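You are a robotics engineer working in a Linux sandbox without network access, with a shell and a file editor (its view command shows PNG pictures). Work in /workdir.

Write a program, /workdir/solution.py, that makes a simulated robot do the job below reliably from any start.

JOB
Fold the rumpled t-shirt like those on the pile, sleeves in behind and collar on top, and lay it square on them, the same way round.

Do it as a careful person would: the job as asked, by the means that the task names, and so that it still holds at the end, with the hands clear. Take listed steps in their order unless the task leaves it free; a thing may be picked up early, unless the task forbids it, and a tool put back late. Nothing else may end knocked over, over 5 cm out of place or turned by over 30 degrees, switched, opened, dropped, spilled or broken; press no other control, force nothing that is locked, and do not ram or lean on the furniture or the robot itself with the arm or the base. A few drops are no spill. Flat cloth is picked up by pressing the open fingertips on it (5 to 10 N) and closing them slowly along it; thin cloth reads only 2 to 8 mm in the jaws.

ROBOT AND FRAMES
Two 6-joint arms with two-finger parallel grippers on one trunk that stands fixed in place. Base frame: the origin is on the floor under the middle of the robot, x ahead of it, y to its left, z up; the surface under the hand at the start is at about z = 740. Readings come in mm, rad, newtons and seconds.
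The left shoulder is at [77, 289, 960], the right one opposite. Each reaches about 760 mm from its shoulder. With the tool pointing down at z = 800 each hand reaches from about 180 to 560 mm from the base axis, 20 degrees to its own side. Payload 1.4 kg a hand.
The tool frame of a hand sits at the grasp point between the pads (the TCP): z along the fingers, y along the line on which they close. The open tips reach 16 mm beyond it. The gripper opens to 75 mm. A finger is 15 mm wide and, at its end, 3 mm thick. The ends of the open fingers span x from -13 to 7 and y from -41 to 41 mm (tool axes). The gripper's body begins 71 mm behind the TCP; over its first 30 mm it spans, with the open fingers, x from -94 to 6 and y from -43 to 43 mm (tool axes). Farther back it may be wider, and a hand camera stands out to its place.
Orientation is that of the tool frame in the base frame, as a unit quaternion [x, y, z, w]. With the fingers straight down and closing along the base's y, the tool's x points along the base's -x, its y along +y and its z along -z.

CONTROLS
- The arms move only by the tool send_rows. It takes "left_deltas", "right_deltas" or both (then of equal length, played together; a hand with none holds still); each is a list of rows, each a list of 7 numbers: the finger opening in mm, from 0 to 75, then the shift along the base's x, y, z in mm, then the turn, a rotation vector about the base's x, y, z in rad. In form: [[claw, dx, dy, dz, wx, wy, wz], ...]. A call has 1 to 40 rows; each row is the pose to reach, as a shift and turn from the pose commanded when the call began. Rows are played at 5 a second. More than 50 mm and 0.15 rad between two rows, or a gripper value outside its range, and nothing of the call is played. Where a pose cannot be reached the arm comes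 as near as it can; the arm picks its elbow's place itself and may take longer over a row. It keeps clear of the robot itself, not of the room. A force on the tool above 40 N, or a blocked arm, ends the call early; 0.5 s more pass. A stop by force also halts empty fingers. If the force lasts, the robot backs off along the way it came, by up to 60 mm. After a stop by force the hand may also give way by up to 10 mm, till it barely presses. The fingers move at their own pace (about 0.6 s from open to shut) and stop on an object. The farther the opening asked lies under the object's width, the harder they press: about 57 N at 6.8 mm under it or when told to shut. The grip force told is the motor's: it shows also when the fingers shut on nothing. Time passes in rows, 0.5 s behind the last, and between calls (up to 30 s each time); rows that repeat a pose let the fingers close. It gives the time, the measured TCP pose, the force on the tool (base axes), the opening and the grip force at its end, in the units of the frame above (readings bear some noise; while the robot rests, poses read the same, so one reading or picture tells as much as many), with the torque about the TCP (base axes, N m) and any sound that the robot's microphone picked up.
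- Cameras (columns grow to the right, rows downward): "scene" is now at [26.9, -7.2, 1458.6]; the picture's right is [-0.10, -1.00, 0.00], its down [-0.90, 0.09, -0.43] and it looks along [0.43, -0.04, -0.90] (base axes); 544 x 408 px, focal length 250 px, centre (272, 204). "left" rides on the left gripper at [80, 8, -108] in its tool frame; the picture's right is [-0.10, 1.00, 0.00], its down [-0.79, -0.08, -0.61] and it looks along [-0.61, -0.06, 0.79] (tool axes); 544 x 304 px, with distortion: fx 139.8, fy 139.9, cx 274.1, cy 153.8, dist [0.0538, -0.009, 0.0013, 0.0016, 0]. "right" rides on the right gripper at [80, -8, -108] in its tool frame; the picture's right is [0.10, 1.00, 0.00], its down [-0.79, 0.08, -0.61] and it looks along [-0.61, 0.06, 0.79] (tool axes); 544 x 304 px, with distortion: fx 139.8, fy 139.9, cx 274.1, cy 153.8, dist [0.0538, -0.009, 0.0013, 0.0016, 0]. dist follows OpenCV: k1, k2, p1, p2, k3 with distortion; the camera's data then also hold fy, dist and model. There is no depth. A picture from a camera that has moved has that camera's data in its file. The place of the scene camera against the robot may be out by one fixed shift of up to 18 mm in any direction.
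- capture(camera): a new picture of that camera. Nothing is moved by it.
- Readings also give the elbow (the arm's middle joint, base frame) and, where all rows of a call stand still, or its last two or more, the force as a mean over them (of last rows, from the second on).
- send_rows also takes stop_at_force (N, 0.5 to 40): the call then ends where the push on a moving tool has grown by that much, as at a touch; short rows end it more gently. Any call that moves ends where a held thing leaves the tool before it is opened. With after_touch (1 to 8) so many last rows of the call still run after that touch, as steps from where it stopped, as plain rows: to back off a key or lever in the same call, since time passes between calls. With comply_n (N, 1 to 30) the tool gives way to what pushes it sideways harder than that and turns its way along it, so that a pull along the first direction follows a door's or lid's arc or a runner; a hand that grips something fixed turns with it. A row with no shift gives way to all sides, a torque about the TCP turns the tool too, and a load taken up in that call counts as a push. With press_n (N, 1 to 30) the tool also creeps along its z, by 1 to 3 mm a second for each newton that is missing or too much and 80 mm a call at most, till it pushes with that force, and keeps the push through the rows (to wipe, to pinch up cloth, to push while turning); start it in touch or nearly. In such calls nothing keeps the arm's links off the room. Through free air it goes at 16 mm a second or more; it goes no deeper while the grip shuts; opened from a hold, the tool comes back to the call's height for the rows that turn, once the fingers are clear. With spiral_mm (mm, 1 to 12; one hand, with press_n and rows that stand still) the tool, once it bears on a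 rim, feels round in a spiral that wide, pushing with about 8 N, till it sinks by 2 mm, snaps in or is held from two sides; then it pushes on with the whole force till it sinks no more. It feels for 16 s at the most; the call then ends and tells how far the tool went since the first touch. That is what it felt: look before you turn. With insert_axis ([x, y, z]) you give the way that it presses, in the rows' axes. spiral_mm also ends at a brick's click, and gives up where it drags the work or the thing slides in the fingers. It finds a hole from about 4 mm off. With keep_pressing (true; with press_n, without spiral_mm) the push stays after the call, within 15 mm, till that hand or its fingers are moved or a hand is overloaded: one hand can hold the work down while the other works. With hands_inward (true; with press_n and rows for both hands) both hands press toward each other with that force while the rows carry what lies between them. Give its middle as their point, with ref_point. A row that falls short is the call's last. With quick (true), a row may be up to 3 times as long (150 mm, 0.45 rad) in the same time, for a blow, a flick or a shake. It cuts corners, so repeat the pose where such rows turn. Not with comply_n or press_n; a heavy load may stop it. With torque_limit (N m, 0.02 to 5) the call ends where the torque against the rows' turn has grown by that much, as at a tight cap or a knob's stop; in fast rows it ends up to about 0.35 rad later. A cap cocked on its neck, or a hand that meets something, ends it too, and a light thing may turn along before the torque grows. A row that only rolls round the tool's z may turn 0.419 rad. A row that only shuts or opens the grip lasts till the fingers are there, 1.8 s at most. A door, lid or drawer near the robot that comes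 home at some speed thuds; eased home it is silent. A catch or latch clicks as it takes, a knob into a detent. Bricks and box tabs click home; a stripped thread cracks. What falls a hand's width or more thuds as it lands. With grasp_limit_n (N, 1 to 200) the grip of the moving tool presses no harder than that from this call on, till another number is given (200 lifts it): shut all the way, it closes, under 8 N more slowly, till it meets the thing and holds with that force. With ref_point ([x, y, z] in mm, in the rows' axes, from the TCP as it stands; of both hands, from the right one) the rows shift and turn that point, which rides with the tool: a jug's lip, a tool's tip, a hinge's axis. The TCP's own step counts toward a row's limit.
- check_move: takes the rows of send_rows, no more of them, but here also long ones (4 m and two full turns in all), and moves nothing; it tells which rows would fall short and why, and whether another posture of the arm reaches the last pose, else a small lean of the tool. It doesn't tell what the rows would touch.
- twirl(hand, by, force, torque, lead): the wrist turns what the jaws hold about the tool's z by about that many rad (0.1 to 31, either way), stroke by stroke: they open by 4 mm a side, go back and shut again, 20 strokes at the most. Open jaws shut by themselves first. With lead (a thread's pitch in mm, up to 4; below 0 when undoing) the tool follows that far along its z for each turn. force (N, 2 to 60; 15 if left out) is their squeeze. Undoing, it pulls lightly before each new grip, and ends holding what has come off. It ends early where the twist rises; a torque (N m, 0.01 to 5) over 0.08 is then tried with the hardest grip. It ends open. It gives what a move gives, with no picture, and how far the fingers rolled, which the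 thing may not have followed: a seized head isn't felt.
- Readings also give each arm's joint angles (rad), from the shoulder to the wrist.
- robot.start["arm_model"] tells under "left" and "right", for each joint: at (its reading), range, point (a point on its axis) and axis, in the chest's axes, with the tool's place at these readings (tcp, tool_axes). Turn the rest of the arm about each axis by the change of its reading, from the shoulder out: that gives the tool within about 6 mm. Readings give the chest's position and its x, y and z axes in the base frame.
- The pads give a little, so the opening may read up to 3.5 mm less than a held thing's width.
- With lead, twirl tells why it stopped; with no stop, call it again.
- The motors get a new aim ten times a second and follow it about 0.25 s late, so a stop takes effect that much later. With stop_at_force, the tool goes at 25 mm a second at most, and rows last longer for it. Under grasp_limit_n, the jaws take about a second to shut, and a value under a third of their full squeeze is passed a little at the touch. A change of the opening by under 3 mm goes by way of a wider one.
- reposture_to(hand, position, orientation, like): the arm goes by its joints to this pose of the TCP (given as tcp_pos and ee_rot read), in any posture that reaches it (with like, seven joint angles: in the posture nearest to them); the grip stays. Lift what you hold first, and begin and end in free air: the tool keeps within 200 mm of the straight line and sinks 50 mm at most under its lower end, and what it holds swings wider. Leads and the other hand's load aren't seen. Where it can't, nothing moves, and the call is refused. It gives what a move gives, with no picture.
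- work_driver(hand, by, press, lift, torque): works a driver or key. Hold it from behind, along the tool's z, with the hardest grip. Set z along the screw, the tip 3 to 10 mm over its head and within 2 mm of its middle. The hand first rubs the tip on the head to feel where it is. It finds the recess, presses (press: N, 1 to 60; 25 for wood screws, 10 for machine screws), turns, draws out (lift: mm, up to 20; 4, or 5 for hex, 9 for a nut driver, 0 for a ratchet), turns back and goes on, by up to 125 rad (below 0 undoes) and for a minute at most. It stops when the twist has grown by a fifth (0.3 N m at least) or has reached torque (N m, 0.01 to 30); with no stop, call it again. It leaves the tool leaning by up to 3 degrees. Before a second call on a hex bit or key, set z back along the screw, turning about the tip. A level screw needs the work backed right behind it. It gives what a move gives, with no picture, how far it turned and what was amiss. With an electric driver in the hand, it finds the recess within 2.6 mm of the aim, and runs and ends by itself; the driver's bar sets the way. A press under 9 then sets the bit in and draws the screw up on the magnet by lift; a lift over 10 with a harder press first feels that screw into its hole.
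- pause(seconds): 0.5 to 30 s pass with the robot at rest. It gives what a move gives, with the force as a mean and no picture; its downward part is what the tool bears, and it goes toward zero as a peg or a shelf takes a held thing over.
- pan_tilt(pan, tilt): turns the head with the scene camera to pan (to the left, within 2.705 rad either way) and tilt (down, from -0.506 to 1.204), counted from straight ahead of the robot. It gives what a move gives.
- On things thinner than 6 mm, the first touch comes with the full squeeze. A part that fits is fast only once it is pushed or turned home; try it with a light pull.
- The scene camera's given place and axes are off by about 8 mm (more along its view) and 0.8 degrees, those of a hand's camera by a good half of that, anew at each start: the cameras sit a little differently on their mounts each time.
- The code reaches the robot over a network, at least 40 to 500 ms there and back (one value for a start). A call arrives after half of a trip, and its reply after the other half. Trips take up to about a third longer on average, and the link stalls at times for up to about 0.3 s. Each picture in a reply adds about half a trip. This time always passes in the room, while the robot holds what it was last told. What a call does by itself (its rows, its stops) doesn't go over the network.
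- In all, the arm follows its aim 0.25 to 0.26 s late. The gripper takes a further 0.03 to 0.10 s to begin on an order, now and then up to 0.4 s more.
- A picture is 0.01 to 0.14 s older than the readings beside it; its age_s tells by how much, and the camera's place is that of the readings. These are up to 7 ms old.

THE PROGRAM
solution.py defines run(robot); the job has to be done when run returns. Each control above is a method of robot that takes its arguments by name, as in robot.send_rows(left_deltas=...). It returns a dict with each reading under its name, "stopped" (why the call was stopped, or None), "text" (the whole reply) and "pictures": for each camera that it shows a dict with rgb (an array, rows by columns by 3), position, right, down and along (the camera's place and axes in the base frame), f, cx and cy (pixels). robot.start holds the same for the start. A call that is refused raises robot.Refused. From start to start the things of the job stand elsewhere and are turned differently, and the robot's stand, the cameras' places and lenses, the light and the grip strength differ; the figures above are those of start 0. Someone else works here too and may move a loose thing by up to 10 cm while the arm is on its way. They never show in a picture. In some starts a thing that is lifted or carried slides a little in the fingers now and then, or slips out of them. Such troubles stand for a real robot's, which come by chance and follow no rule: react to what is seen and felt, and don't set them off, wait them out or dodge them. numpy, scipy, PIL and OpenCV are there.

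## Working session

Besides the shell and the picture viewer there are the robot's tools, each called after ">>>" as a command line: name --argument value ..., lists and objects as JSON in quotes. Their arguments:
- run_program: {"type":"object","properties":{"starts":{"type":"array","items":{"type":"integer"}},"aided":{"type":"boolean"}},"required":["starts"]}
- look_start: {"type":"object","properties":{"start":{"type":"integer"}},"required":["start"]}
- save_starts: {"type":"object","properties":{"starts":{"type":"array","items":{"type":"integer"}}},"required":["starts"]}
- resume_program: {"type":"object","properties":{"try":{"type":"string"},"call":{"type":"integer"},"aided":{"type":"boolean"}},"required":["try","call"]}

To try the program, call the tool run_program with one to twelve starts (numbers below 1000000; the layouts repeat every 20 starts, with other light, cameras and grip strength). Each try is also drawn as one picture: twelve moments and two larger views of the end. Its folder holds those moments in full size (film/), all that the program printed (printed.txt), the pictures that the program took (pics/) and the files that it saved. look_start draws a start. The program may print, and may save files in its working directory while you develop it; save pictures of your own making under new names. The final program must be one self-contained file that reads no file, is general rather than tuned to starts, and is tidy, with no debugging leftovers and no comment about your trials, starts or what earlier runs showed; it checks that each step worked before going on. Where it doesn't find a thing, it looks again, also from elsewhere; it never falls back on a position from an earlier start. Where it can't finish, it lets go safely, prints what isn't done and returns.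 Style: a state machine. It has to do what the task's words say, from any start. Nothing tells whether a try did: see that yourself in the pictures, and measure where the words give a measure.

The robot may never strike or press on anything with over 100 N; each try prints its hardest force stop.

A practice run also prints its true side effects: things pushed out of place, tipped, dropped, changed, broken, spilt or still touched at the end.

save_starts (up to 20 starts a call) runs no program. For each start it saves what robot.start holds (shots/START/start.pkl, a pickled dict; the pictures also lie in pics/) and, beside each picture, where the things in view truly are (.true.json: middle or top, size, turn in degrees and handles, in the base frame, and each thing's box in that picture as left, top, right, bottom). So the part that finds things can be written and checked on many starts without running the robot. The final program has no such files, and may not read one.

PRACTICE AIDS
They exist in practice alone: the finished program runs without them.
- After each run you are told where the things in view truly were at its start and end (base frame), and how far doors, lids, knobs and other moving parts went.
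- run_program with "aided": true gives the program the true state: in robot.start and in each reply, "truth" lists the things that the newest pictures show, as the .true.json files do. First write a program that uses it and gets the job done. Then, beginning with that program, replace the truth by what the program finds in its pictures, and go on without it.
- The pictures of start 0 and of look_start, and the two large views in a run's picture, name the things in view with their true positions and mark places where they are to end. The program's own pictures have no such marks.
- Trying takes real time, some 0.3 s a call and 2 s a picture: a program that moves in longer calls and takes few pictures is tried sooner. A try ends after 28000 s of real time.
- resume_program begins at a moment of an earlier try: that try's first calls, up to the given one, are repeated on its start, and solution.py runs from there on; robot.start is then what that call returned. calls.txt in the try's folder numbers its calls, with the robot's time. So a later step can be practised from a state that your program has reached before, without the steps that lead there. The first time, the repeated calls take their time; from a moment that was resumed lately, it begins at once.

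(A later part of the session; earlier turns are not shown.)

```bash
cd /workdir; cat dev/job.py
```

```text
# ---------------------------------------------------------------- skills

class Trouble(Exception):
    """A step did not come out as it should."""


@dataclass
class Pinch:
    spot: np.ndarray
    yaw: float
    opening: float = 60.0
    tilt: float = 0.0
    thickness: float = 1.9  # the least that the jaws must read
    inward: object = 0.0  # how much farther in to try again


class Skills:
    """Looking, pinching, carrying and pushing; places are given in the scene camera's plan view."""

    def __init__(self, robot):
        self.robot = robot
        self.arms = Arms(robot, robot.pan_tilt(pan=0.0, tilt=1.0))
        self.arms = Bot(robot, self.arms.reading)  # DEV
        self.offsets = Offsets()
        self.mounts = {hand: np.zeros(3) for hand in HANDS}
        self.view = self.pile = self.shirt = None

    def move(self, *steps, **options):
        if not self.arms.move(*steps, **options):
            raise Trouble(self.arms.reading["stopped"] or "an arm fell short")

    def aim_at(self, hand, place, height):
        return at(place - self.offsets.get(hand, place), height)

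    def place_of(self, hand):
        return self.arms.tip(hand)[:2] + self.offsets.get(hand, self.arms.tip(hand))

    def span(self):
        return float(np.linalg.norm(self.place_of("left") - self.place_of("right")))

    def shifted(self, hand, by, grip=None):
        return Aim(self.arms.tip(hand) + by, grip=grip, axes=self.arms.turn[hand])

    def holds(self, hand):
        return self.arms.grip[hand] == 0 and self.arms.opening(hand) > 1.3

    def carry(self, *steps, **options):
        self.move(*steps, **options)
        if not all(self.holds(hand) for hand in HANDS if hand in steps[0]):
            raise Trouble("the shirt slipped from a hand")

    def picture(self, camera="scene"):
        reply = self.robot.capture(camera=camera)
        self.arms.told(camera, reply)  # DEV
        picture = Picture(reply["pictures"][camera])
        if camera in HANDS:
            picture.place += self.arms.felt(camera)[1] @ self.mounts[camera]
        return picture

    def park(self, hands=HANDS):
        self.arms.move({h: Aim([230, 560 * SIDE[h], 1010.0], 0.3 * SIDE[h], 75) for h in hands}, speed=235)
        self.arms.show('park', hands)  # DEV
        for hand in hands:
            if np.linalg.norm(self.arms.felt_tip(hand) - self.arms.tip(hand)) > 20:
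                self.arms.adopt(hand)

    def find(self, what, finder):
        """What the finder makes of a view with the arms out of the way; the head is turned if need be."""
        self.park()
        for pan, tilt in ((0.0, 1.0), (-0.3, 0.95), (0.2, 1.1)):
            if pan:
                self.robot.pan_tilt(pan=pan, tilt=tilt)
            self.view = self.picture()
            if pan:
                self.robot.pan_tilt(pan=0.0, tilt=1.0)
            found = finder(self.view)
            if found is not None:
                return found
        raise Trouble(f"{what} is not in sight")

    def look(self):
        def pile_and_shirt(view):
            pile = find_pile(view, self.shirt)
            shirt = find_shirt(view, pile) if pile else None
            return None if shirt is None else (pile, shirt)

        self.pile, self.shirt = self.find("the pile or the shirt beside it", pile_and_shirt)
        print('LOOK', self.pile.centre, round(self.pile.yaw, 2), 't', self.arms.reading['time_s'])  # DEV

    def things_moved(self):
        """Whether there is cloth now where the last look showed none."""
        before = depth_in(self.view.cloth_at(4))
        fresh = self.picture().cloth_at(4) & (before < -14) & (before > -110)
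        print('  moved', fresh.sum() * CELL**2)  # DEV
        return fresh.sum() * CELL**2 > 1500

    def sight_hand(self, hand, picture, tip, learn):
        """The hand's offset as its picture of the shirt tells it."""
        guess = self.offsets.get(hand, tip)
        offset, sureness, match = hand_offset(picture, tip, depth_in(filled(self.shirt)), guess)
        print('  reg', hand[0], guess, offset, round(match, 2))  # DEV
        if match < 0.75:
            return guess
        if learn:
            self.offsets.add(hand, tip, offset, sureness)
        return offset

    def pinch(self, pinches, press, learn=False, lift=35.0):
        """Pinches the shirt with both hands; gives where each stood when its fingers had shut."""
        arms = self.arms
        places = {h: self.aim_at(h, p.spot, 0)[:2] for h, p in pinches.items()}

        def over(height, hands, wider=None, **step):
            return {**step, **{h: Aim(at(places[h], height),
                                      axes=level_axes(h, at(places[h], 10), pinches[h].yaw, pinches[h].tilt),
                                      grip=None if wider is None else min(75.0, pinches[h].opening + wider)) for h in hands}}

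        self.move(over(130, HANDS, 0), over(55, HANDS), speed=235)
        if self.things_moved():
            raise Trouble("something was moved while the hands were on their way")
        for hand in HANDS:
            tip = arms.felt_tip(hand)
            offset = self.sight_hand(hand, self.picture(hand), tip, learn)
            creep = 8 * arms.turn[hand][:2, 2]  # leaning fingers go on this far as they press
            places[hand] = pinches[hand].spot - offset - (tip - arms.tip(hand))[:2] - creep
        empty, caught = HANDS, {}
        for attempt in range(3):
            arms.move(over(40, empty, 12 * attempt), over(15, empty), speed=80)
            arms.show('press', empty)  # DEV
            self.shut_on_cloth(empty, press + 4 * attempt)
            arms.show('closed', empty)  # DEV
            caught.update({hand: self.place_of(hand) for hand in empty})
            self.move(over(lift, HANDS), speed=90)
            arms.show('up', empty)  # DEV
            empty = [hand for hand in HANDS if arms.opening(hand) < max(1.5, (1, 0.85, 0)[attempt] * pinches[hand].thickness)]
            if not empty:
                return caught
            arms.move(over(22, HANDS), over(22, empty, 12), speed=120)
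            for hand in empty:
                places[hand] = places[hand] + pinches[hand].inward
        self.let_go()
        raise Trouble("the fingers caught too little cloth")

    def shut_on_cloth(self, hands, press):
        shut = {hand: Aim(grip=0) for hand in hands}
        if not self.arms.move({"rows": 10, **{hand: Aim() for hand in hands}}, {"rows": 8, **shut},
                              press_n=press, insert_axis=[0, 0, -1]):
            self.move(shut)
        for hand in hands:
            self.arms.adopt(hand)

    def draw_out(self, hands, span):
        """Lifts the cloth clear of the table and lays it out toward the robot, beside the pile."""
        middle = max(0.0, self.pile.corners()[:, 1].max() + 330)

        def step(x, height, span=span, **more):
            tips = within_reach({h: at([x, middle + SIDE[h] * span / 2], height) for h in hands})
            return {**more, **{h: Aim(tips[h], 0.0) for h in hands}}

        self.carry(step(560, 250, min(span, 400)), step(540, 500, min(span, 420)), step(560, 725), step(630, 720, speed=150))
        self.arms.show('top')  # DEV
        self.carry(step(710, 630), step(760, 530), step(780, 475), step(690, 440), step(500, 300), step(370, 140),
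                   step(300, 45), step(285, 22, speed=120), speed=210)

    def let_go(self, hands=HANDS, sweep=None):
        """Opens the fingers just off the cloth and draws them out of it, each hand sideways by its sweep."""
        sweep = sweep or dict.fromkeys(hands, (0, 0))
        self.arms.move({h: Aim(grip=24) for h in hands},
                       {"speed": 110, **{h: self.shifted(h, [*sweep[h], 13]) for h in hands}},
                       {h: self.shifted(h, [*sweep[h], 65], 60) for h in hands})

    def push_pile(self, stroke):
        """Slides the pile with the straight edge of the right hand's shut fingers, just clear of the table."""
        def step(share, gap, height, speed=110.0):
            place, facing = stroke.finger(self.pile, share, gap)
            tip = self.aim_at("right", place, height)
            return {"speed": speed, "right": Aim(tip, within_roll("right", tip, facing), 4)}

        print('STROKE', stroke.side, int(stroke.ahead), round(stroke.slant, 2), int(stroke.way), '->', stroke.pile_after(self.pile).centre, round(stroke.pile_after(self.pile).yaw, 2))  # DEV
        height = 19 if stroke.side > 0 else 14  # an arm that draws in sags more
        if self.arms.move(step(0, 45, 150, 235), step(0, 45, 55, 200), step(0, 40, height, 70)):
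            self.arms.show('push0', ['right'])  # DEV
            height = np.clip(height + TABLE_Z + 11 - self.arms.felt_tip("right")[2], 8, height)
            self.arms.move(step(0, 32, height), *[step(share, -4 if stroke.side > 0 else -10, height) for share in np.linspace(0, 1, 7)])
            self.arms.show('push1', ['right'])  # DEV
            back = 30 * toward(stroke.finger(self.pile, 1, 0)[1])
            back[0] = max(back[0], 240 - self.arms.tip("right")[0])
            self.arms.move({"right": Aim(self.arms.tip("right") + [*back, 10])})
            self.pile = stroke.pile_after(self.pile)
        self.arms.move({"right": Aim(self.arms.tip("right") + [10, 0, 140])})


# ---------------------------------------------------------------- the job

HALVED_YAW = -1.32  # the shirt folded once lies with its collar to the right, where both hands reach its near side
WORK_Y, WORK_YAW = -338.0, -1.0  # both hands reach over the pile when it stands so
FOLD_LINE = 139.0  # from the shirt's middle to where its sides are folded in
MAX_SETBACKS = 4


class Job(Skills):
    """Each state is a method that does one step, checks it and gives the next state."""

    def __init__(self, robot):
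        super().__init__(robot)
        self.home = None  # where the pile belongs, while it stands elsewhere
        self.halved = None
        self.laid = False
        self.setbacks = 0

    def survey(self):
        self.look()
        for hand in HANDS:
            self.mounts[hand] += mount_error(self.picture(hand), hand, *self.arms.felt(hand))
        print('mounts', self.mounts)  # DEV
        return self.spread

    def spread(self):
        """Lifts the shirt by the corners of its hem and draws it out flat toward the robot."""
        spots = hem_spots(self.shirt)
        if spots is None:
            raise Trouble("the hem's corners do not show")
        self.pinch({h: Pinch(p, bearing(h, p), inward=10 * unit(self.shirt.mean(axis=0) - p)) for h, p in spots.items()},
                   press=7, learn=True)
        self.draw_out(HANDS, 446)
        self.let_go()
        sights = {h: (self.picture(h), self.arms.felt_tip(h)) for h in HANDS}
        self.arms.move({h: self.shifted(h, [10, 0, 70]) for h in HANDS})
        self.look()
        for hand, sight in sights.items():
            self.sight_hand(hand, *sight, learn=True)
        return self.halve

    def halve(self):
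        """Lifts the shirt by both seams and lays it down folded once, the hem's half underneath."""
        spots = waist_spots(self.view, self.shirt)
        if spots is None:
            raise Trouble("the shirt does not lie spread")
        caught = self.pinch({"left": Pinch(spots["left"], 0.0), "right": Pinch(spots["right"], 0.3)}, press=7)
        middle = (self.arms.tip("left") + self.arms.tip("right"))[:2] / 2
        span = np.linalg.norm(caught["left"] - caught["right"]) + 20
        end = Box(np.array([255.0, 266.0]), HALVED_YAW - 0.08, 0, 0)

        def both(centre, yaw, height, tilt=0.0, **step):
            tips = {h: at(centre + SIDE[h] * span / 2 * across(toward(yaw)), height) for h in HANDS}
            left, right = within_reach(tips).values()
            roll = max(yaw + 0.3, bearing("right", right) - 1.6)
            return {**step, "left": Aim(left, yaw),
                    "right": Aim(right, axes=tool_axes(roll, tilt, 1.75)) if tilt else Aim(right, roll)}

        def laying(rest, height, tilt=0.0, **step):
            yaw = end.yaw + 0.05 + 0.1 * rest / 480
            right = end.point(rest, -50 * max(0.0, rest / 250 - 1) ** 2)
            return both(right + span / 2 * across(toward(yaw)), yaw, height, tilt, **step)

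        self.carry(both(middle, 0.0, 430), laying(350, 470), laying(480, 440, speed=150), {"rows": 2}, speed=200)
        self.arms.show('hang')  # DEV
        print('hang span', span)  # DEV
        self.carry(laying(460, 385), laying(395, 300), laying(285, 260, 0.3), laying(165, 180, 0.45), laying(68, 97, 0.6),
                   laying(20, 50, 0.65), laying(0, 22, 0.65, speed=100))
        self.let_go()
        self.arms.move({"left": self.shifted("left", [10, 0, 65]), "right": self.shifted("right", [20, -110, 20])})
        self.move({"right": Aim([300, -100, 950], -0.3)})
        self.look()
        return self.fetch_pile

    def fetch_pile(self):
        """Slides and turns the pile to where both hands reach over it."""
        for _ in range(6):
            self.halved = find_halved(self.view, self.shirt, HALVED_YAW)
            if self.halved is None:
                raise Trouble("the shirt does not lie folded once")
            self.home = self.home or self.pile
            goal = replace(self.home, centre=np.array([np.clip(self.home.centre[0] + 30, 490, 540), WORK_Y]), yaw=WORK_YAW)
            if np.all(np.abs([*(self.pile.centre - goal.centre), wrap(self.pile.yaw - goal.yaw)]) < [45, 36, 0.17]):
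                return self.take_up
            self.push_pile(plan_stroke(self.pile, goal))
            self.look()
        raise Trouble("the pile does not come within reach")

    def take_up(self):
        """Lifts both layers by the line where the near side folds in, at the fold and at the shoulder."""
        fold, away = self.halved.fold, across(toward(HALVED_YAW))
        ahead = 277 - np.clip(1.5 * (self.halved.print_ahead - 155), 0, 25)  # the hem's layer must reach this far
        aside = 0.65 * np.clip(self.halved.collar[1], 0, 22) - 9
        self.pinch({"left": Pinch(fold.point(26, 9 - FOLD_LINE), fold.yaw, opening=66, tilt=0.55, thickness=2.6),
                    "right": Pinch(fold.point(ahead, aside - FOLD_LINE), fold.yaw, opening=75, tilt=0.08,
                                   thickness=4.7, inward=-14 * toward(fold.yaw))}, press=11, lift=70)
        self.carry(*[{h: Aim(at(self.arms.tip(h)[:2] + out * away, height)) for h in HANDS}
                     for out, height in ((60, 250), (100, 480))])
        pile = find_pile(self.picture())
        print('REFIND', pile and (pile.centre - self.pile.centre, round(pile.yaw - self.pile.yaw, 2)))  # DEV
        if pile and np.linalg.norm(pile.centre - self.pile.centre) > 25:
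            self.pile = pile
        return self.lay_on_pile

    def lay_on_pile(self):
        """Trails the far side out over the pile and comes back over it, so that both sides end up behind.

        The hands let go only once the camera shows the shirt square on the pile; else they lift it and lay it anew.
        """
        span, yaw = self.span() + 8, self.pile.yaw
        shift = np.array([-105 - 0.35 * self.halved.print_ahead, 16.0])
        beyond, early, lag = np.full(2, 4.0), False, V['lag']

        def both(out, height, skew=0.0, **step):
            low = height < 100
            along = shift[0] + (lag / 2 if low else -lag / 2)
            places = {"left": self.pile.point(along, out - FOLD_LINE + skew - 3),
                      "right": self.pile.point(along + span, out - FOLD_LINE - skew + 12)}
            tips = {h: self.aim_at(h, places[h], PILE_HEIGHT + height - 3 * (h == "right")) for h in HANDS}
            left, right = within_reach(tips).values()
            return {**step, "left": Aim(left, axes=leaning_axes("left", left, yaw, yaw + 0.15, 0.8)) if low else Aim(left, yaw),
                    "right": Aim(right, axes=leaning_axes("right", right, yaw, yaw + 1.4, 1.05 if low else 0.6))}

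        self.carry(both(60, 510), {"rows": 2}, speed=170)
        for leeway in (0, 0, 4, 6, math.inf):
            self.arms.show('hang')  # DEV
            high = 232 + np.clip(2.2 * beyond.mean() - shift[1], -70, 70)
            skew = np.clip(beyond[0] - beyond[1], -30, 30)
            down = [both(60, 450), both(170, 350, skew / 2)] if early else [both(110, 440), both(260, 100 + high, skew / 2)]
            self.carry(*down, both(365, high, skew), speed=200)
            self.carry(both(232, 232), both(10 + shift[1], 40, speed=170), both(shift[1], 26, speed=100), speed=200)
            self.arms.show('laid')  # DEV
            packet = find_packet(self.picture(), self.pile)
            if packet is None:
                raise Trouble("the shirt does not show on the pile")
            print('PACKET', packet, 'with', shift, beyond, early, round(lag))  # DEV
            ahead, far = 0.0 if packet.shift is None else packet.shift[0] - 15, packet.far - 1
            if max(np.abs(far).max() - 13, packet.beyond.max() - 15, abs(ahead) - 8, packet.shoulder - 180) < leeway:
                break
            if far.mean() > 10 and not early:
                early, far = True, far - 18  # a side that touches down early is drawn less far out
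            lag = min(lag + np.clip(packet.shoulder - ahead - 165, 0, 35), 60)
            beyond -= 0.7 * np.clip(far, -35, 35)
            shift = np.clip(shift + [-np.clip(ahead, -35, 35), 0.7 * np.clip(packet.beyond[3] - 5, 0, 20)], [-215, 0], [-125, 34])
            self.carry(both(60, 200), both(100, 400), both(60, 510), {"rows": 2})
        out = -across(toward(yaw))
        self.let_go(sweep={h: out * np.clip((self.arms.tip(h)[0] - 278) / -out[0], 0, 40) for h in HANDS})
        self.laid = True
        self.picture('left'); self.picture('right')  # DEV
        self.arms.move({h: self.shifted(h, [20, 10, 70]) for h in HANDS}, {"left": Aim([330, 0, 980], -0.5)})
        return self.inspect

    def inspect(self):
        packet = self.find("the pile", lambda view: find_packet(view, self.pile))
        print('FINAL', packet)  # DEV
        if packet.shift is None or np.abs(packet.shift).max() > 35 or packet.beyond.max() > 25:
            print("Not done: the shirt lies on the pile, but not neatly.")
        return self.return_pile

    def return_pile(self):
        """Slides the pile back to where it stood."""
        stack = find_stack(self.view, self.pile)
        middle, twist = stack.local(self.pile.centre), self.pile.yaw - stack.yaw
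        for _ in range(6):
            if np.linalg.norm(self.pile.centre - self.home.centre) < 35 and abs(wrap(self.pile.yaw - self.home.yaw)) < 0.3:
                self.home = None
                return None if self.laid else self.take_stock
            self.push_pile(plan_stroke(self.pile, self.home))
            if self.laid:
                stack = self.find("the pile", lambda view: find_stack(view, self.pile))
                self.pile = replace(self.pile, centre=stack.point(*middle), yaw=stack.yaw + twist)
            else:
                self.look()
            print('STACK', self.pile.centre, round(self.pile.yaw, 2), int(stack.length), int(stack.width), 'home', self.home.centre, round(self.home.yaw, 2))  # DEV
        raise Trouble("the pile does not go back to its place")

    def put_down(self):
        """After a setback: frees the empty hands, lays out what the others still hold, and lets go."""
        holding = [hand for hand in HANDS if self.holds(hand)]
        empty = [hand for hand in HANDS if hand not in holding]
        if empty:
            self.arms.move({h: Aim(grip=60) for h in empty},
                           {h: Aim(np.maximum(self.arms.tip(h), at([260, -600], 200))) for h in empty})
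            self.park(empty)
        if holding:
            if self.setbacks <= MAX_SETBACKS + 1:
                self.draw_out(holding, 0.0 if empty else self.span())
            self.let_go(holding)
        return self.inspect if self.laid else self.take_stock

    def take_stock(self):
        """Goes on from the way the shirt lies now."""
        self.look()
        if self.setbacks <= MAX_SETBACKS and find_halved(self.view, self.shirt, HALVED_YAW):
            return self.fetch_pile
        if self.home:
            return self.return_pile
        if self.setbacks > MAX_SETBACKS:
            return self.give_up
        return self.halve if waist_spots(self.view, self.shirt) else self.spread

    def give_up(self):
        self.arms.move({h: Aim(grip=75) for h in HANDS})
        self.park()
        if not self.laid:
            print("Not done: the shirt is not folded and laid on the pile.")
        if self.home:
            print("Not done: the pile is not back in its place.")


def run(robot):
    variant(robot)  # DEV
    job = Job(robot)
    state = job.survey
    while state:
        try:
            state = state()
        except (Trouble, robot.Refused) as trouble:
            print('FAIL', state.__name__, trouble)  # DEV
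            print(f"{state.__name__}: {trouble}")
            job.setbacks += 1
            state = job.put_down if job.setbacks <= MAX_SETBACKS + 2 else job.give_up
```

```bash
cd /workdir; cat dev/arms.py dev/sight.py
```

```text
import math
import re
from dataclasses import dataclass, replace
from itertools import product

import cv2
import numpy as np
from scipy.ndimage import gaussian_filter1d, map_coordinates, maximum_filter1d
from scipy.optimize import least_squares
from scipy.spatial.transform import Rotation

HANDS = ("left", "right")
SIDE = {"left": 1.0, "right": -1.0}
TABLE_Z = 740.0

# ---------------------------------------------------------------- arms

SHOULDER_Z = 960.0
UPPER_ARM, FOREARM, FOREARM_BEND = 264.0, 252.24, 0.2402
ARM_LENGTH = 775.0
TIP = np.array([-3.0, 0.0, 16.0])  # middle of the fingertips in the tool frame
JOINT_RANGE = np.array([[-2.58, 3.02], [-1.535, 2.059], [0.40, 3.054],
                        [-1.535, 1.535], [0.035, 3.106], [-2.059, 2.059]])


def unit(v):
    v = np.asarray(v, float)
    return v / max(np.linalg.norm(v), 1e-9)


def heading(v):
    return math.atan2(v[1], v[0])


def toward(angle):
    return np.array([math.cos(angle), math.sin(angle)])


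def wrap(angle):
    return (angle + math.pi) % (2 * math.pi) - math.pi


def at(xy, height):
    """The point at this height over the table."""
    return np.array([xy[0], xy[1], TABLE_Z + height])


def spin(vector):
    return cv2.Rodrigues(np.asarray(vector, float))[0]


def spin_of(matrix):
    return Rotation.from_matrix(matrix).as_rotvec()


def arm_foot(hand):
    return np.array([60.0, 300.0 * SIDE[hand]])


def bearing(hand, point):
    return heading(np.asarray(point[:2]) - arm_foot(hand))


def tool_axes(yaw, tilt=0.0, lean=0.0):
    """Fingers down and turned by yaw, their tips then raised by tilt toward the heading lean."""
    c, s = math.cos(yaw), math.sin(yaw)
    upright = np.array([[-c, -s, 0], [-s, c, 0], [0, 0, -1.0]])
    return spin([tilt * math.sin(lean), -tilt * math.cos(lean), 0]) @ upright


def yaw_of(axes):
    tilt, lean = math.acos(np.clip(-axes[2, 2], -1, 1)), heading(axes[:, 2])
    return heading(-spin([-tilt * math.sin(lean), tilt * math.cos(lean), 0]) @ axes[:, 0])


def joint_angles(hand, tip, axes):
    """Inverse kinematics; out of reach, the elbow's angle runs on under its range."""
    x, z = axes[:, 0], axes[:, 2]
    wrist = tip - 182.3 * z - 41.0 * x - [*arm_foot(hand), SHOULDER_Z]
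    swing = heading(wrist)
    out = np.array([math.cos(swing), math.sin(swing), 0])
    pitch = math.atan2(-z[2], z @ out)
    r = wrist @ out - 20 - 74 * math.cos(pitch)
    h = wrist[2] + 74 * math.sin(pitch)
    beyond = max(0.0, math.hypot(r, h) - (UPPER_ARM + FOREARM - 0.01))
    d = max(math.hypot(r, h) - beyond, 20.0)
    shoulder = math.pi / 2 - math.atan2(h, r) - math.acos((UPPER_ARM**2 + d * d - FOREARM**2) / (2 * UPPER_ARM * d))
    elbow = FOREARM_BEND + math.acos((d * d - UPPER_ARM**2 - FOREARM**2) / (2 * UPPER_ARM * FOREARM))
    unrolled = -math.sin(pitch) * out - [0, 0, math.cos(pitch)]
    roll = math.atan2(-unrolled @ axes[:, 1], unrolled @ x)
    aside = math.asin(np.clip(z[1] * out[0] - z[0] * out[1], -1, 1))
    return np.array([-SIDE[hand] * swing, shoulder, elbow - beyond / 100, pitch - shoulder - elbow + math.pi / 2,
                     math.pi / 2 + SIDE[hand] * aside, -SIDE[hand] * roll])


def slack(hand, tip, axes):
    """How far the arm is from the ends of its joints, the roll aside; under 0 it cannot take the pose."""
    q = joint_angles(hand, tip, axes)
    room = np.minimum(q - JOINT_RANGE[:, 0], JOINT_RANGE[:, 1] - q)
    return min(room[0], room[1], room[2] / 3, room[3], room[4])


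def least_tilt(hand, tip, axes_for, tilts, wanted=0.15):
    """The first of the tilts that leaves the wanted slack, else the one that leaves most."""
    rooms = []
    for i, tilt in enumerate(tilts):
        rooms.append(slack(hand, tip, axes_for(tilt)))
        if rooms[-1] >= wanted:
            return tilt if i == 0 else float(np.interp(wanted, rooms[-2:], tilts[i - 1:i + 1]))
    return tilts[int(np.argmax(rooms))]


def within_roll(hand, tip, yaw):
    """The nearest yaw that the wrist can roll to."""
    return bearing(hand, tip) + float(np.clip(wrap(yaw - bearing(hand, tip)), -1.85, 1.85))


def easy_axes(hand, tip, yaw):
    """The tool as upright as the arm comfortably allows, leaning in the plane of the arm."""
    yaw = within_roll(hand, tip, yaw)
    radius = np.linalg.norm(tip[:2] - arm_foot(hand))
    lean = bearing(hand, tip)
    for _ in range(3):
        lean = bearing(hand, tip) + math.asin(41.0 * math.sin(yaw - lean) / max(radius, 60.0))
    least = min(np.interp(tip[2], [950, 1100, 1300, 1410, 1540], [0, 0.6, 1.5, 2.0, 2.3]), (radius - 100) / 110)
    tilts = -np.arange(0, 0.5, 0.08) if radius < 300 and tip[2] < 900 else np.arange(least, least + 1.6, 0.08)
    return tool_axes(yaw, least_tilt(hand, tip, lambda t: tool_axes(yaw, t, lean), tilts), lean)


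def leaning_axes(hand, tip, yaw, lean, least=0.0):
    """The tool leaning as nearly toward the heading lean as the arm allows."""
    for share in np.linspace(1, 0.2, 5):
        way = bearing(hand, tip) + share * wrap(lean - bearing(hand, tip))
        axes = tool_axes(yaw, least_tilt(hand, tip, lambda t: tool_axes(yaw, t, way), np.arange(least, 1.7, 0.08)), way)
        if slack(hand, tip, axes) > 0.1 and abs(joint_angles(hand, tip, axes)[5]) < 1.9:
            return axes
    return easy_axes(hand, tip, yaw)


def level_axes(hand, tip, yaw, least=0.0):
    """The tool as upright as the arm allows with both fingertips at one height."""
    yaw = within_roll(hand, tip, yaw)
    way = 1.0 if math.cos(yaw - bearing(hand, tip)) >= 0 else -1.0
    tilt = least_tilt(hand, tip, lambda t: tool_axes(yaw, t, yaw), way * np.arange(least, 0.81, 0.08))
    return tool_axes(yaw, tilt, yaw)


def within_reach(tips):
    """The hands' raised fingertips, drawn toward the robot together as far as the arms' length asks."""
    beyond = max(np.linalg.norm(tip - [*arm_foot(hand), SHOULDER_Z]) for hand, tip in tips.items()) - ARM_LENGTH
    if beyond <= 0 or next(iter(tips.values()))[0] <= 250:
        return tips
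    return within_reach({hand: tip - [beyond + 1, 0, 0] for hand, tip in tips.items()})


@dataclass
class Aim:
    """Where a hand is to go; what is None stays as it is."""
    tip: object = None
    yaw: float = None
    grip: float = None
    axes: object = None


class Arms:
    """Moves both hands by their fingertips and keeps track of what was commanded."""

    def __init__(self, robot, reading):
        self.robot, self.reading = robot, reading
        self.tcp, self.turn, self.grip = {}, {}, {}
        for hand in HANDS:
            self.adopt(hand)
            self.grip[hand] = 0.0 if self.opening(hand) < 12 else min(75.0, self.opening(hand))

    def felt(self, hand):
        return np.array(self.reading[hand + "_tcp_pos"]), Rotation.from_quat(self.reading[hand + "_ee_rot"]).as_matrix()

    def adopt(self, hand):
        self.tcp[hand], self.turn[hand] = self.felt(hand)

    def tip(self, hand):
        return self.tcp[hand] + self.turn[hand] @ TIP

    def felt_tip(self, hand):
        tcp, axes = self.felt(hand)
        return tcp + axes @ TIP

    def opening(self, hand):
        return self.reading[hand + "_opening"]

    def row(self, hands):
        return {h: (self.tip(h), self.turn[h], self.grip[h]) for h in hands}

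    @staticmethod
    def leg(hand, start, aim):
        """The way from a (tip, axes, grip) to an aim, as a function of the share gone."""
        tip0, axes0, grip0 = start
        grip1 = grip0 if aim.grip is None else aim.grip
        if aim.tip is None and aim.yaw is None and aim.axes is None:
            return lambda t: (tip0, axes0, grip0 + t * (grip1 - grip0))
        tip1 = tip0 if aim.tip is None else np.asarray(aim.tip, float)
        yaw0 = yaw_of(axes0)
        yaw1 = yaw_of(aim.axes) if aim.axes is not None else yaw0 if aim.yaw is None else aim.yaw
        yaw0, yaw1 = (bearing(hand, p) + wrap(y - bearing(hand, p)) for p, y in ((tip0, yaw0), (tip1, yaw1)))
        off0 = spin_of(axes0 @ easy_axes(hand, tip0, yaw0).T)
        off1 = np.zeros(3) if aim.axes is None else spin_of(aim.axes @ easy_axes(hand, tip1, yaw1).T)

        def pose(t):
            tip = tip0 + t * (tip1 - tip0)
            easy, off = easy_axes(hand, tip, yaw0 + t * (yaw1 - yaw0)), off0 + t * (off1 - off0)
            share = least_tilt(hand, tip, lambda k: spin(k * off) @ easy, np.linspace(1, 0, 6), wanted=0.03)
            return tip, spin(share * off) @ easy, grip0 + t * (grip1 - grip0)

        return pose

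    def plan(self, steps, speed):
        """Rows that lead through the steps, evenly paced and within the limits of a row."""
        hands = [h for h in HANDS if any(h in step for step in steps)]
        rows = [self.row(hands)]
        shares = np.linspace(0, 1, 13)
        for step in steps:
            legs = {h: self.leg(h, rows[-1][h], step.get(h, Aim())) for h in hands}
            cost = np.full(len(shares) - 1, step.get("rows", 1) / (len(shares) - 1))
            for hand, leg in legs.items():
                poses = [leg(t) for t in shares]
                joints = np.array([joint_angles(hand, *pose[:2]) for pose in poses])
                for i, (a, b) in enumerate(zip(poses, poses[1:])):
                    cost[i] = max(cost[i], np.linalg.norm(b[0] - a[0]) / (0.2 * step.get("speed", speed)),
                                  np.linalg.norm(spin_of(b[1] @ a[1].T)) / 0.135,
                                  np.abs(joints[i + 1] - joints[i]).max() / 0.3)
            total = np.concatenate([[0], np.cumsum(cost)])
            for t in np.interp(np.linspace(0, total[-1], math.ceil(total[-1] - 1e-6) + 1)[1:], total, shares):
                rows += self.split(rows[-1], {h: leg(t) for h, leg in legs.items()})
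        return rows[1:]

    @staticmethod
    def split(a, b):
        """Row b, led up to by more rows if it lies too far from row a."""
        turns = {h: spin_of(b[h][1] @ a[h][1].T) for h in a}
        n = max(math.ceil(max(np.linalg.norm(turns[h]) / 0.148, np.linalg.norm(b[h][0] - a[h][0]) / 47, 1)) for h in a)
        return [{h: (a[h][0] + k / n * (b[h][0] - a[h][0]), spin(k / n * turns[h]) @ a[h][1], b[h][2]) for h in a}
                for k in range(1, n + 1)]

    def send(self, rows, **options):
        """Gives how many rows were played; none count if the call was stopped or a hand stayed far from its aim."""
        deltas = {h + "_deltas": [[float(v) for v in (grip, *(tip - axes @ TIP - self.tcp[h]),
                                                      *spin_of(axes @ self.turn[h].T))]
                                  for tip, axes, grip in (row[h] for row in rows)] for h in rows[0]}
        self.reading = self.robot.send_rows(**deltas, **options)
        short = dict(re.findall(r"(left|right) hand out of reach.*?row (\d+)", self.reading["text"]))
        played = min([len(rows), *map(int, short.values())])  # a row that falls short is the call's last
        for hand, (tip, axes, grip) in rows[played - 1].items():
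            self.tcp[hand], self.turn[hand] = tip - axes @ TIP, axes
            if self.reading["stopped"] or np.linalg.norm(self.felt_tip(hand) - tip) > (12 if hand in short else 90):
                self.adopt(hand)
            if not self.reading["stopped"]:
                self.grip[hand] = grip
        arrived = all(np.linalg.norm(self.tip(h) - tip) < 50 for h, (tip, _, _) in rows[played - 1].items())
        return played if arrived and not self.reading["stopped"] else 0

    def nearest(self, rows):
        gaps = [sum(np.linalg.norm(tip - self.felt_tip(h)) + abs(grip - self.opening(h)) for h, (tip, _, grip) in row.items())
                for row in rows]
        return int(np.argmin(gaps))

    def move(self, *steps, speed=220.0, **options):
        """Goes through the steps, each a dict of an Aim per hand and maybe its own "speed" or least "rows".

        Tells whether the hands got there. A plain move that the controller breaks off is taken up again.
        """
        rows, refusals = self.plan(steps, speed), 0
        while rows:
            rows[:1] = self.split(self.row(rows[0]), rows[0])
            try:
                played = self.send(rows[:40], **options)
                if not played:
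                    return False
            except self.robot.Refused as refusal:
                print('  NOTE refused', refusal, options)  # DEV
                self.reading = {**self.robot.pause(seconds=0.5), "stopped": str(refusal)}
                for hand in rows[0]:
                    self.adopt(hand)
                played, refusals = self.nearest(rows[:40]), refusals + 1
                if options or refusals > 2:
                    return False
            rows = rows[played:]
        return True


# ---------------------------------------------------------------- sight

CELL = 2.0  # mm per cell of a plan view
PLAN_LOW, PLAN_HIGH = np.array([100.0, -900.0]), np.array([1000.0, 900.0])
PLAN = np.stack(np.meshgrid(*(np.arange(a, b, CELL) for a, b in zip(PLAN_LOW, PLAN_HIGH)), indexing="ij"), -1)

# The open fingers as the left hand's camera sees them against the tool's y-z plane
FINGER_OUTLINES = np.array([[[-64, -40], [-54, -18], [-48, 0], [-45.5, 24], [-42.5, 24], [-35, 0], [-27, -40]],
                            [[30, -40], [34, 0], [40, 25], [44.5, 25], [48, 0], [52, -20], [62, -40]]])


def across(v):
    """The vector turned a quarter to the left."""
    v = np.asarray(v, float)
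    return np.stack([-v[..., 1], v[..., 0]], -1)


def disc(radius):
    return cv2.getStructuringElement(cv2.MORPH_ELLIPSE, (2 * round(radius) + 1,) * 2)


def sample(plan, points):
    cells = (np.asarray(points, float) - PLAN_LOW) / CELL
    return map_coordinates(plan, cells.reshape(-1, 2).T, float, order=1, mode="nearest").reshape(cells.shape[:-1])


def depth_in(mask):
    """For each cell how far it lies inside the mask, in mm; outside it is negative."""
    inside, outside = (cv2.distanceTransform(np.uint8(m), cv2.DIST_L2, cv2.DIST_MASK_PRECISE) for m in (mask, ~mask))
    return cv2.GaussianBlur(CELL * np.where(mask, inside - 0.5, 0.5 - outside), (0, 0), 1.0)


def filled(polygon):
    cells = np.int32(np.round(16 * (np.asarray(polygon) - PLAN_LOW)[:, ::-1] / CELL))
    return cv2.fillPoly(np.zeros(PLAN.shape[:2], np.uint8), [cells], 1, shift=4) > 0


def outlines(mask, least_area):
    """The outlines in a plan view, anticlockwise from above, the largest first."""
    found = cv2.findContours(np.uint8(mask), cv2.RETR_EXTERNAL, cv2.CHAIN_APPROX_NONE)[0]
    found = sorted((c for c in found if cv2.contourArea(c) * CELL**2 > least_area), key=cv2.contourArea, reverse=True)
    return [PLAN_LOW + CELL * c[:, 0, ::-1] for c in found]


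class Picture:
    """A camera's picture, with what is cloth and what is bare table in it."""

    def __init__(self, data):
        self.rgb = np.asarray(data["rgb"])
        self.place = np.array(data["position"], float)
        self.axes = np.array([data["right"], data["down"], data["along"]], float).T
        self.lens = np.array([[data["f"], 0, data["cx"] - 0.5], [0, data.get("fy", data["f"]), data["cy"] - 0.5], [0, 0, 1]])
        self.distortion = np.array(data.get("dist", np.zeros(5)), float)
        colour = cv2.GaussianBlur(np.float32(self.rgb), (0, 0), 0.7) + 8
        tint = np.log(colour[..., 2] / colour[..., 0])
        bluish = (tint > 0.15) & (colour[..., 2] > 60)
        self.tint = tint - (np.median(tint[bluish]) if bluish.sum() > 200 else 0.4)  # 0 on cloth, -0.9 on wood
        self.light = colour.mean(axis=2)
        sure = cv2.morphologyEx(np.uint8(self.tint > -0.25), cv2.MORPH_OPEN, np.ones((2, 2)))
        self.cloth = np.where(cv2.dilate(sure, disc(3)), self.tint + 0.5, -0.4).astype(np.float32)

    def rays(self, pixels):
        flat = cv2.undistortPoints(np.float64(pixels).reshape(-1, 1, 2), self.lens, self.distortion)[:, 0]
        return np.column_stack([flat, np.ones(len(flat))]) @ self.axes.T

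    def pixels(self, points):
        seen = np.float64((points - self.place) @ self.axes).reshape(-1, 3)
        found = cv2.projectPoints(seen, np.zeros(3), np.zeros(3), self.lens, self.distortion)[0]
        return found.reshape(*np.shape(points)[:-1], 2)

    def plan(self, image, height, beyond=0):
        """An image of the scene camera as seen from straight above, true for things at this height."""
        seen = (np.dstack([PLAN, np.full(PLAN.shape[:2], TABLE_Z + height)]) - self.place) @ self.axes @ self.lens.T
        pixels = np.float32(seen[..., :2] / np.maximum(seen[..., 2:], 1.0))
        return cv2.remap(image, pixels, None, cv2.INTER_LINEAR, borderValue=beyond)

    def cloth_at(self, height):
        return self.plan(self.cloth, height, -1) > 0

    def cloth_edges(self):
        """The pixels where cloth ends on bare table, and for each a pixel just outside."""
        found = cv2.findContours(np.uint8(self.cloth > 0), cv2.RETR_EXTERNAL, cv2.CHAIN_APPROX_NONE)[0]
        edges, outside = [np.zeros((0, 2))], [np.zeros((0, 2))]
        for line in (np.float64(c[:, 0]) for c in found if len(c) > 60):
            along = np.roll(line, -3, 0) - np.roll(line, 3, 0)
            out = across(along) / np.maximum(np.linalg.norm(along, axis=1, keepdims=True), 1)
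            tint, light = (map_coordinates(m, (line + 5 * out).T[::-1], order=1) for m in (self.tint, self.light))
            bare = (tint < -0.68) & (light > 65)
            edges.append((line + 0.5 * out)[bare])
            outside.append((line + 2 * out)[bare])
        return np.vstack(edges), np.vstack(outside)


def hit(origin, rays, height):
    """Where rays come down to a height over the table."""
    return origin[:2] + rays[:, :2] * ((origin[2] - TABLE_Z - height) / np.maximum(-rays[:, 2:], 1e-3))


def mount_error(picture, hand, tcp, axes):
    """How far a hand's camera sits from its given place, in tool axes, told from the outline of the open fingers."""
    edge, outward = [], []
    for corners in FINGER_OUTLINES:
        for a, b in zip(corners, corners[1:]):
            edge += [a + t * (b - a) for t in np.linspace(0.1, 0.9, 4)]
            outward += [unit(across(b - a))] * 4
    edge, outward = (np.insert(np.array(p) * [SIDE[hand], 1], 0, 0, axis=1) @ axes.T for p in (edge, outward))
    bright = np.log(cv2.GaussianBlur(np.float32(picture.rgb), (0, 0), 0.7).max(axis=2) + 8)

    def contrast(shifts):
        points = tcp + edge - (shifts @ axes.T)[:, None]
        outer, inner = (map_coordinates(bright, picture.pixels(points + way * outward).T[::-1], order=1) for way in (1, -1))
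        return np.tanh(3 * (outer - inner)).mean(axis=0)

    best = np.zeros(3)
    for steps in (np.arange(-12, 13, 2.0), np.arange(-2, 2.1, 0.5)):
        shifts = best + np.array(list(product(steps, repeat=3)))
        best = shifts[np.argmax(contrast(shifts))]
    return best if contrast(best[None])[0] > 0.3 else np.zeros(3)


def hand_offset(picture, tip, depth, guess, heights=(4.0, 4.0)):
    """Matches the cloth's edges in a hand's picture with a plan view; heights are of the near and the far edges.

    Gives how far the fingertips lie, in that view, from where they are read, the inverse covariance of that,
    and the share of the edges that match.
    """
    nothing = guess, np.zeros((2, 2)), 0.0
    edges, outside = (p[::3] for p in picture.cloth_edges())
    if len(edges) < 12:
        return nothing
    rays = picture.rays(edges)
    out = hit(picture.place, picture.rays(outside), 0) - hit(picture.place, rays, 0)
    slope = np.sum(out * rays[:, :2], axis=1) / np.maximum(np.linalg.norm(out, axis=1), 1e-6) / -rays[:, 2]
    height = np.where(slope < 0, *heights)[:, None]
    points = hit(picture.place, rays, height)
    away = np.linalg.norm(points - tip[:2], axis=1)
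    near = (away < 230) & (sample(depth, points + guess) > -55)
    if near.sum() < 12:
        return nothing
    rays, height, doubt = rays[near], height[near], (2.5 + away / 50 + np.maximum(10 * slope, -3 * slope))[near]

    def misses(p):
        turn = spin(p[3:])
        return sample(depth, hit(tip + p[:3] + turn @ (picture.place - tip), rays @ turn.T, height)) / doubt

    def costs(p):
        miss = misses(p)
        return np.concatenate([0.6 * miss / (1 + (miss / 2) ** 2) ** 0.25, (p - first) / [14, 14, 3, 0.04, 0.04, 0.04]])

    first = np.concatenate([guess, np.zeros(4)])
    fit = least_squares(costs, first, x_scale=[5, 5, 5, 0.03, 0.03, 0.03], max_nfev=25)
    sureness = np.linalg.inv(np.linalg.inv(fit.jac.T @ fit.jac)[:2, :2]) - np.eye(2) / 14.5**2
    return fit.x[:2], sureness, float(np.mean(np.abs(misses(fit.x)) < 1.5))
```

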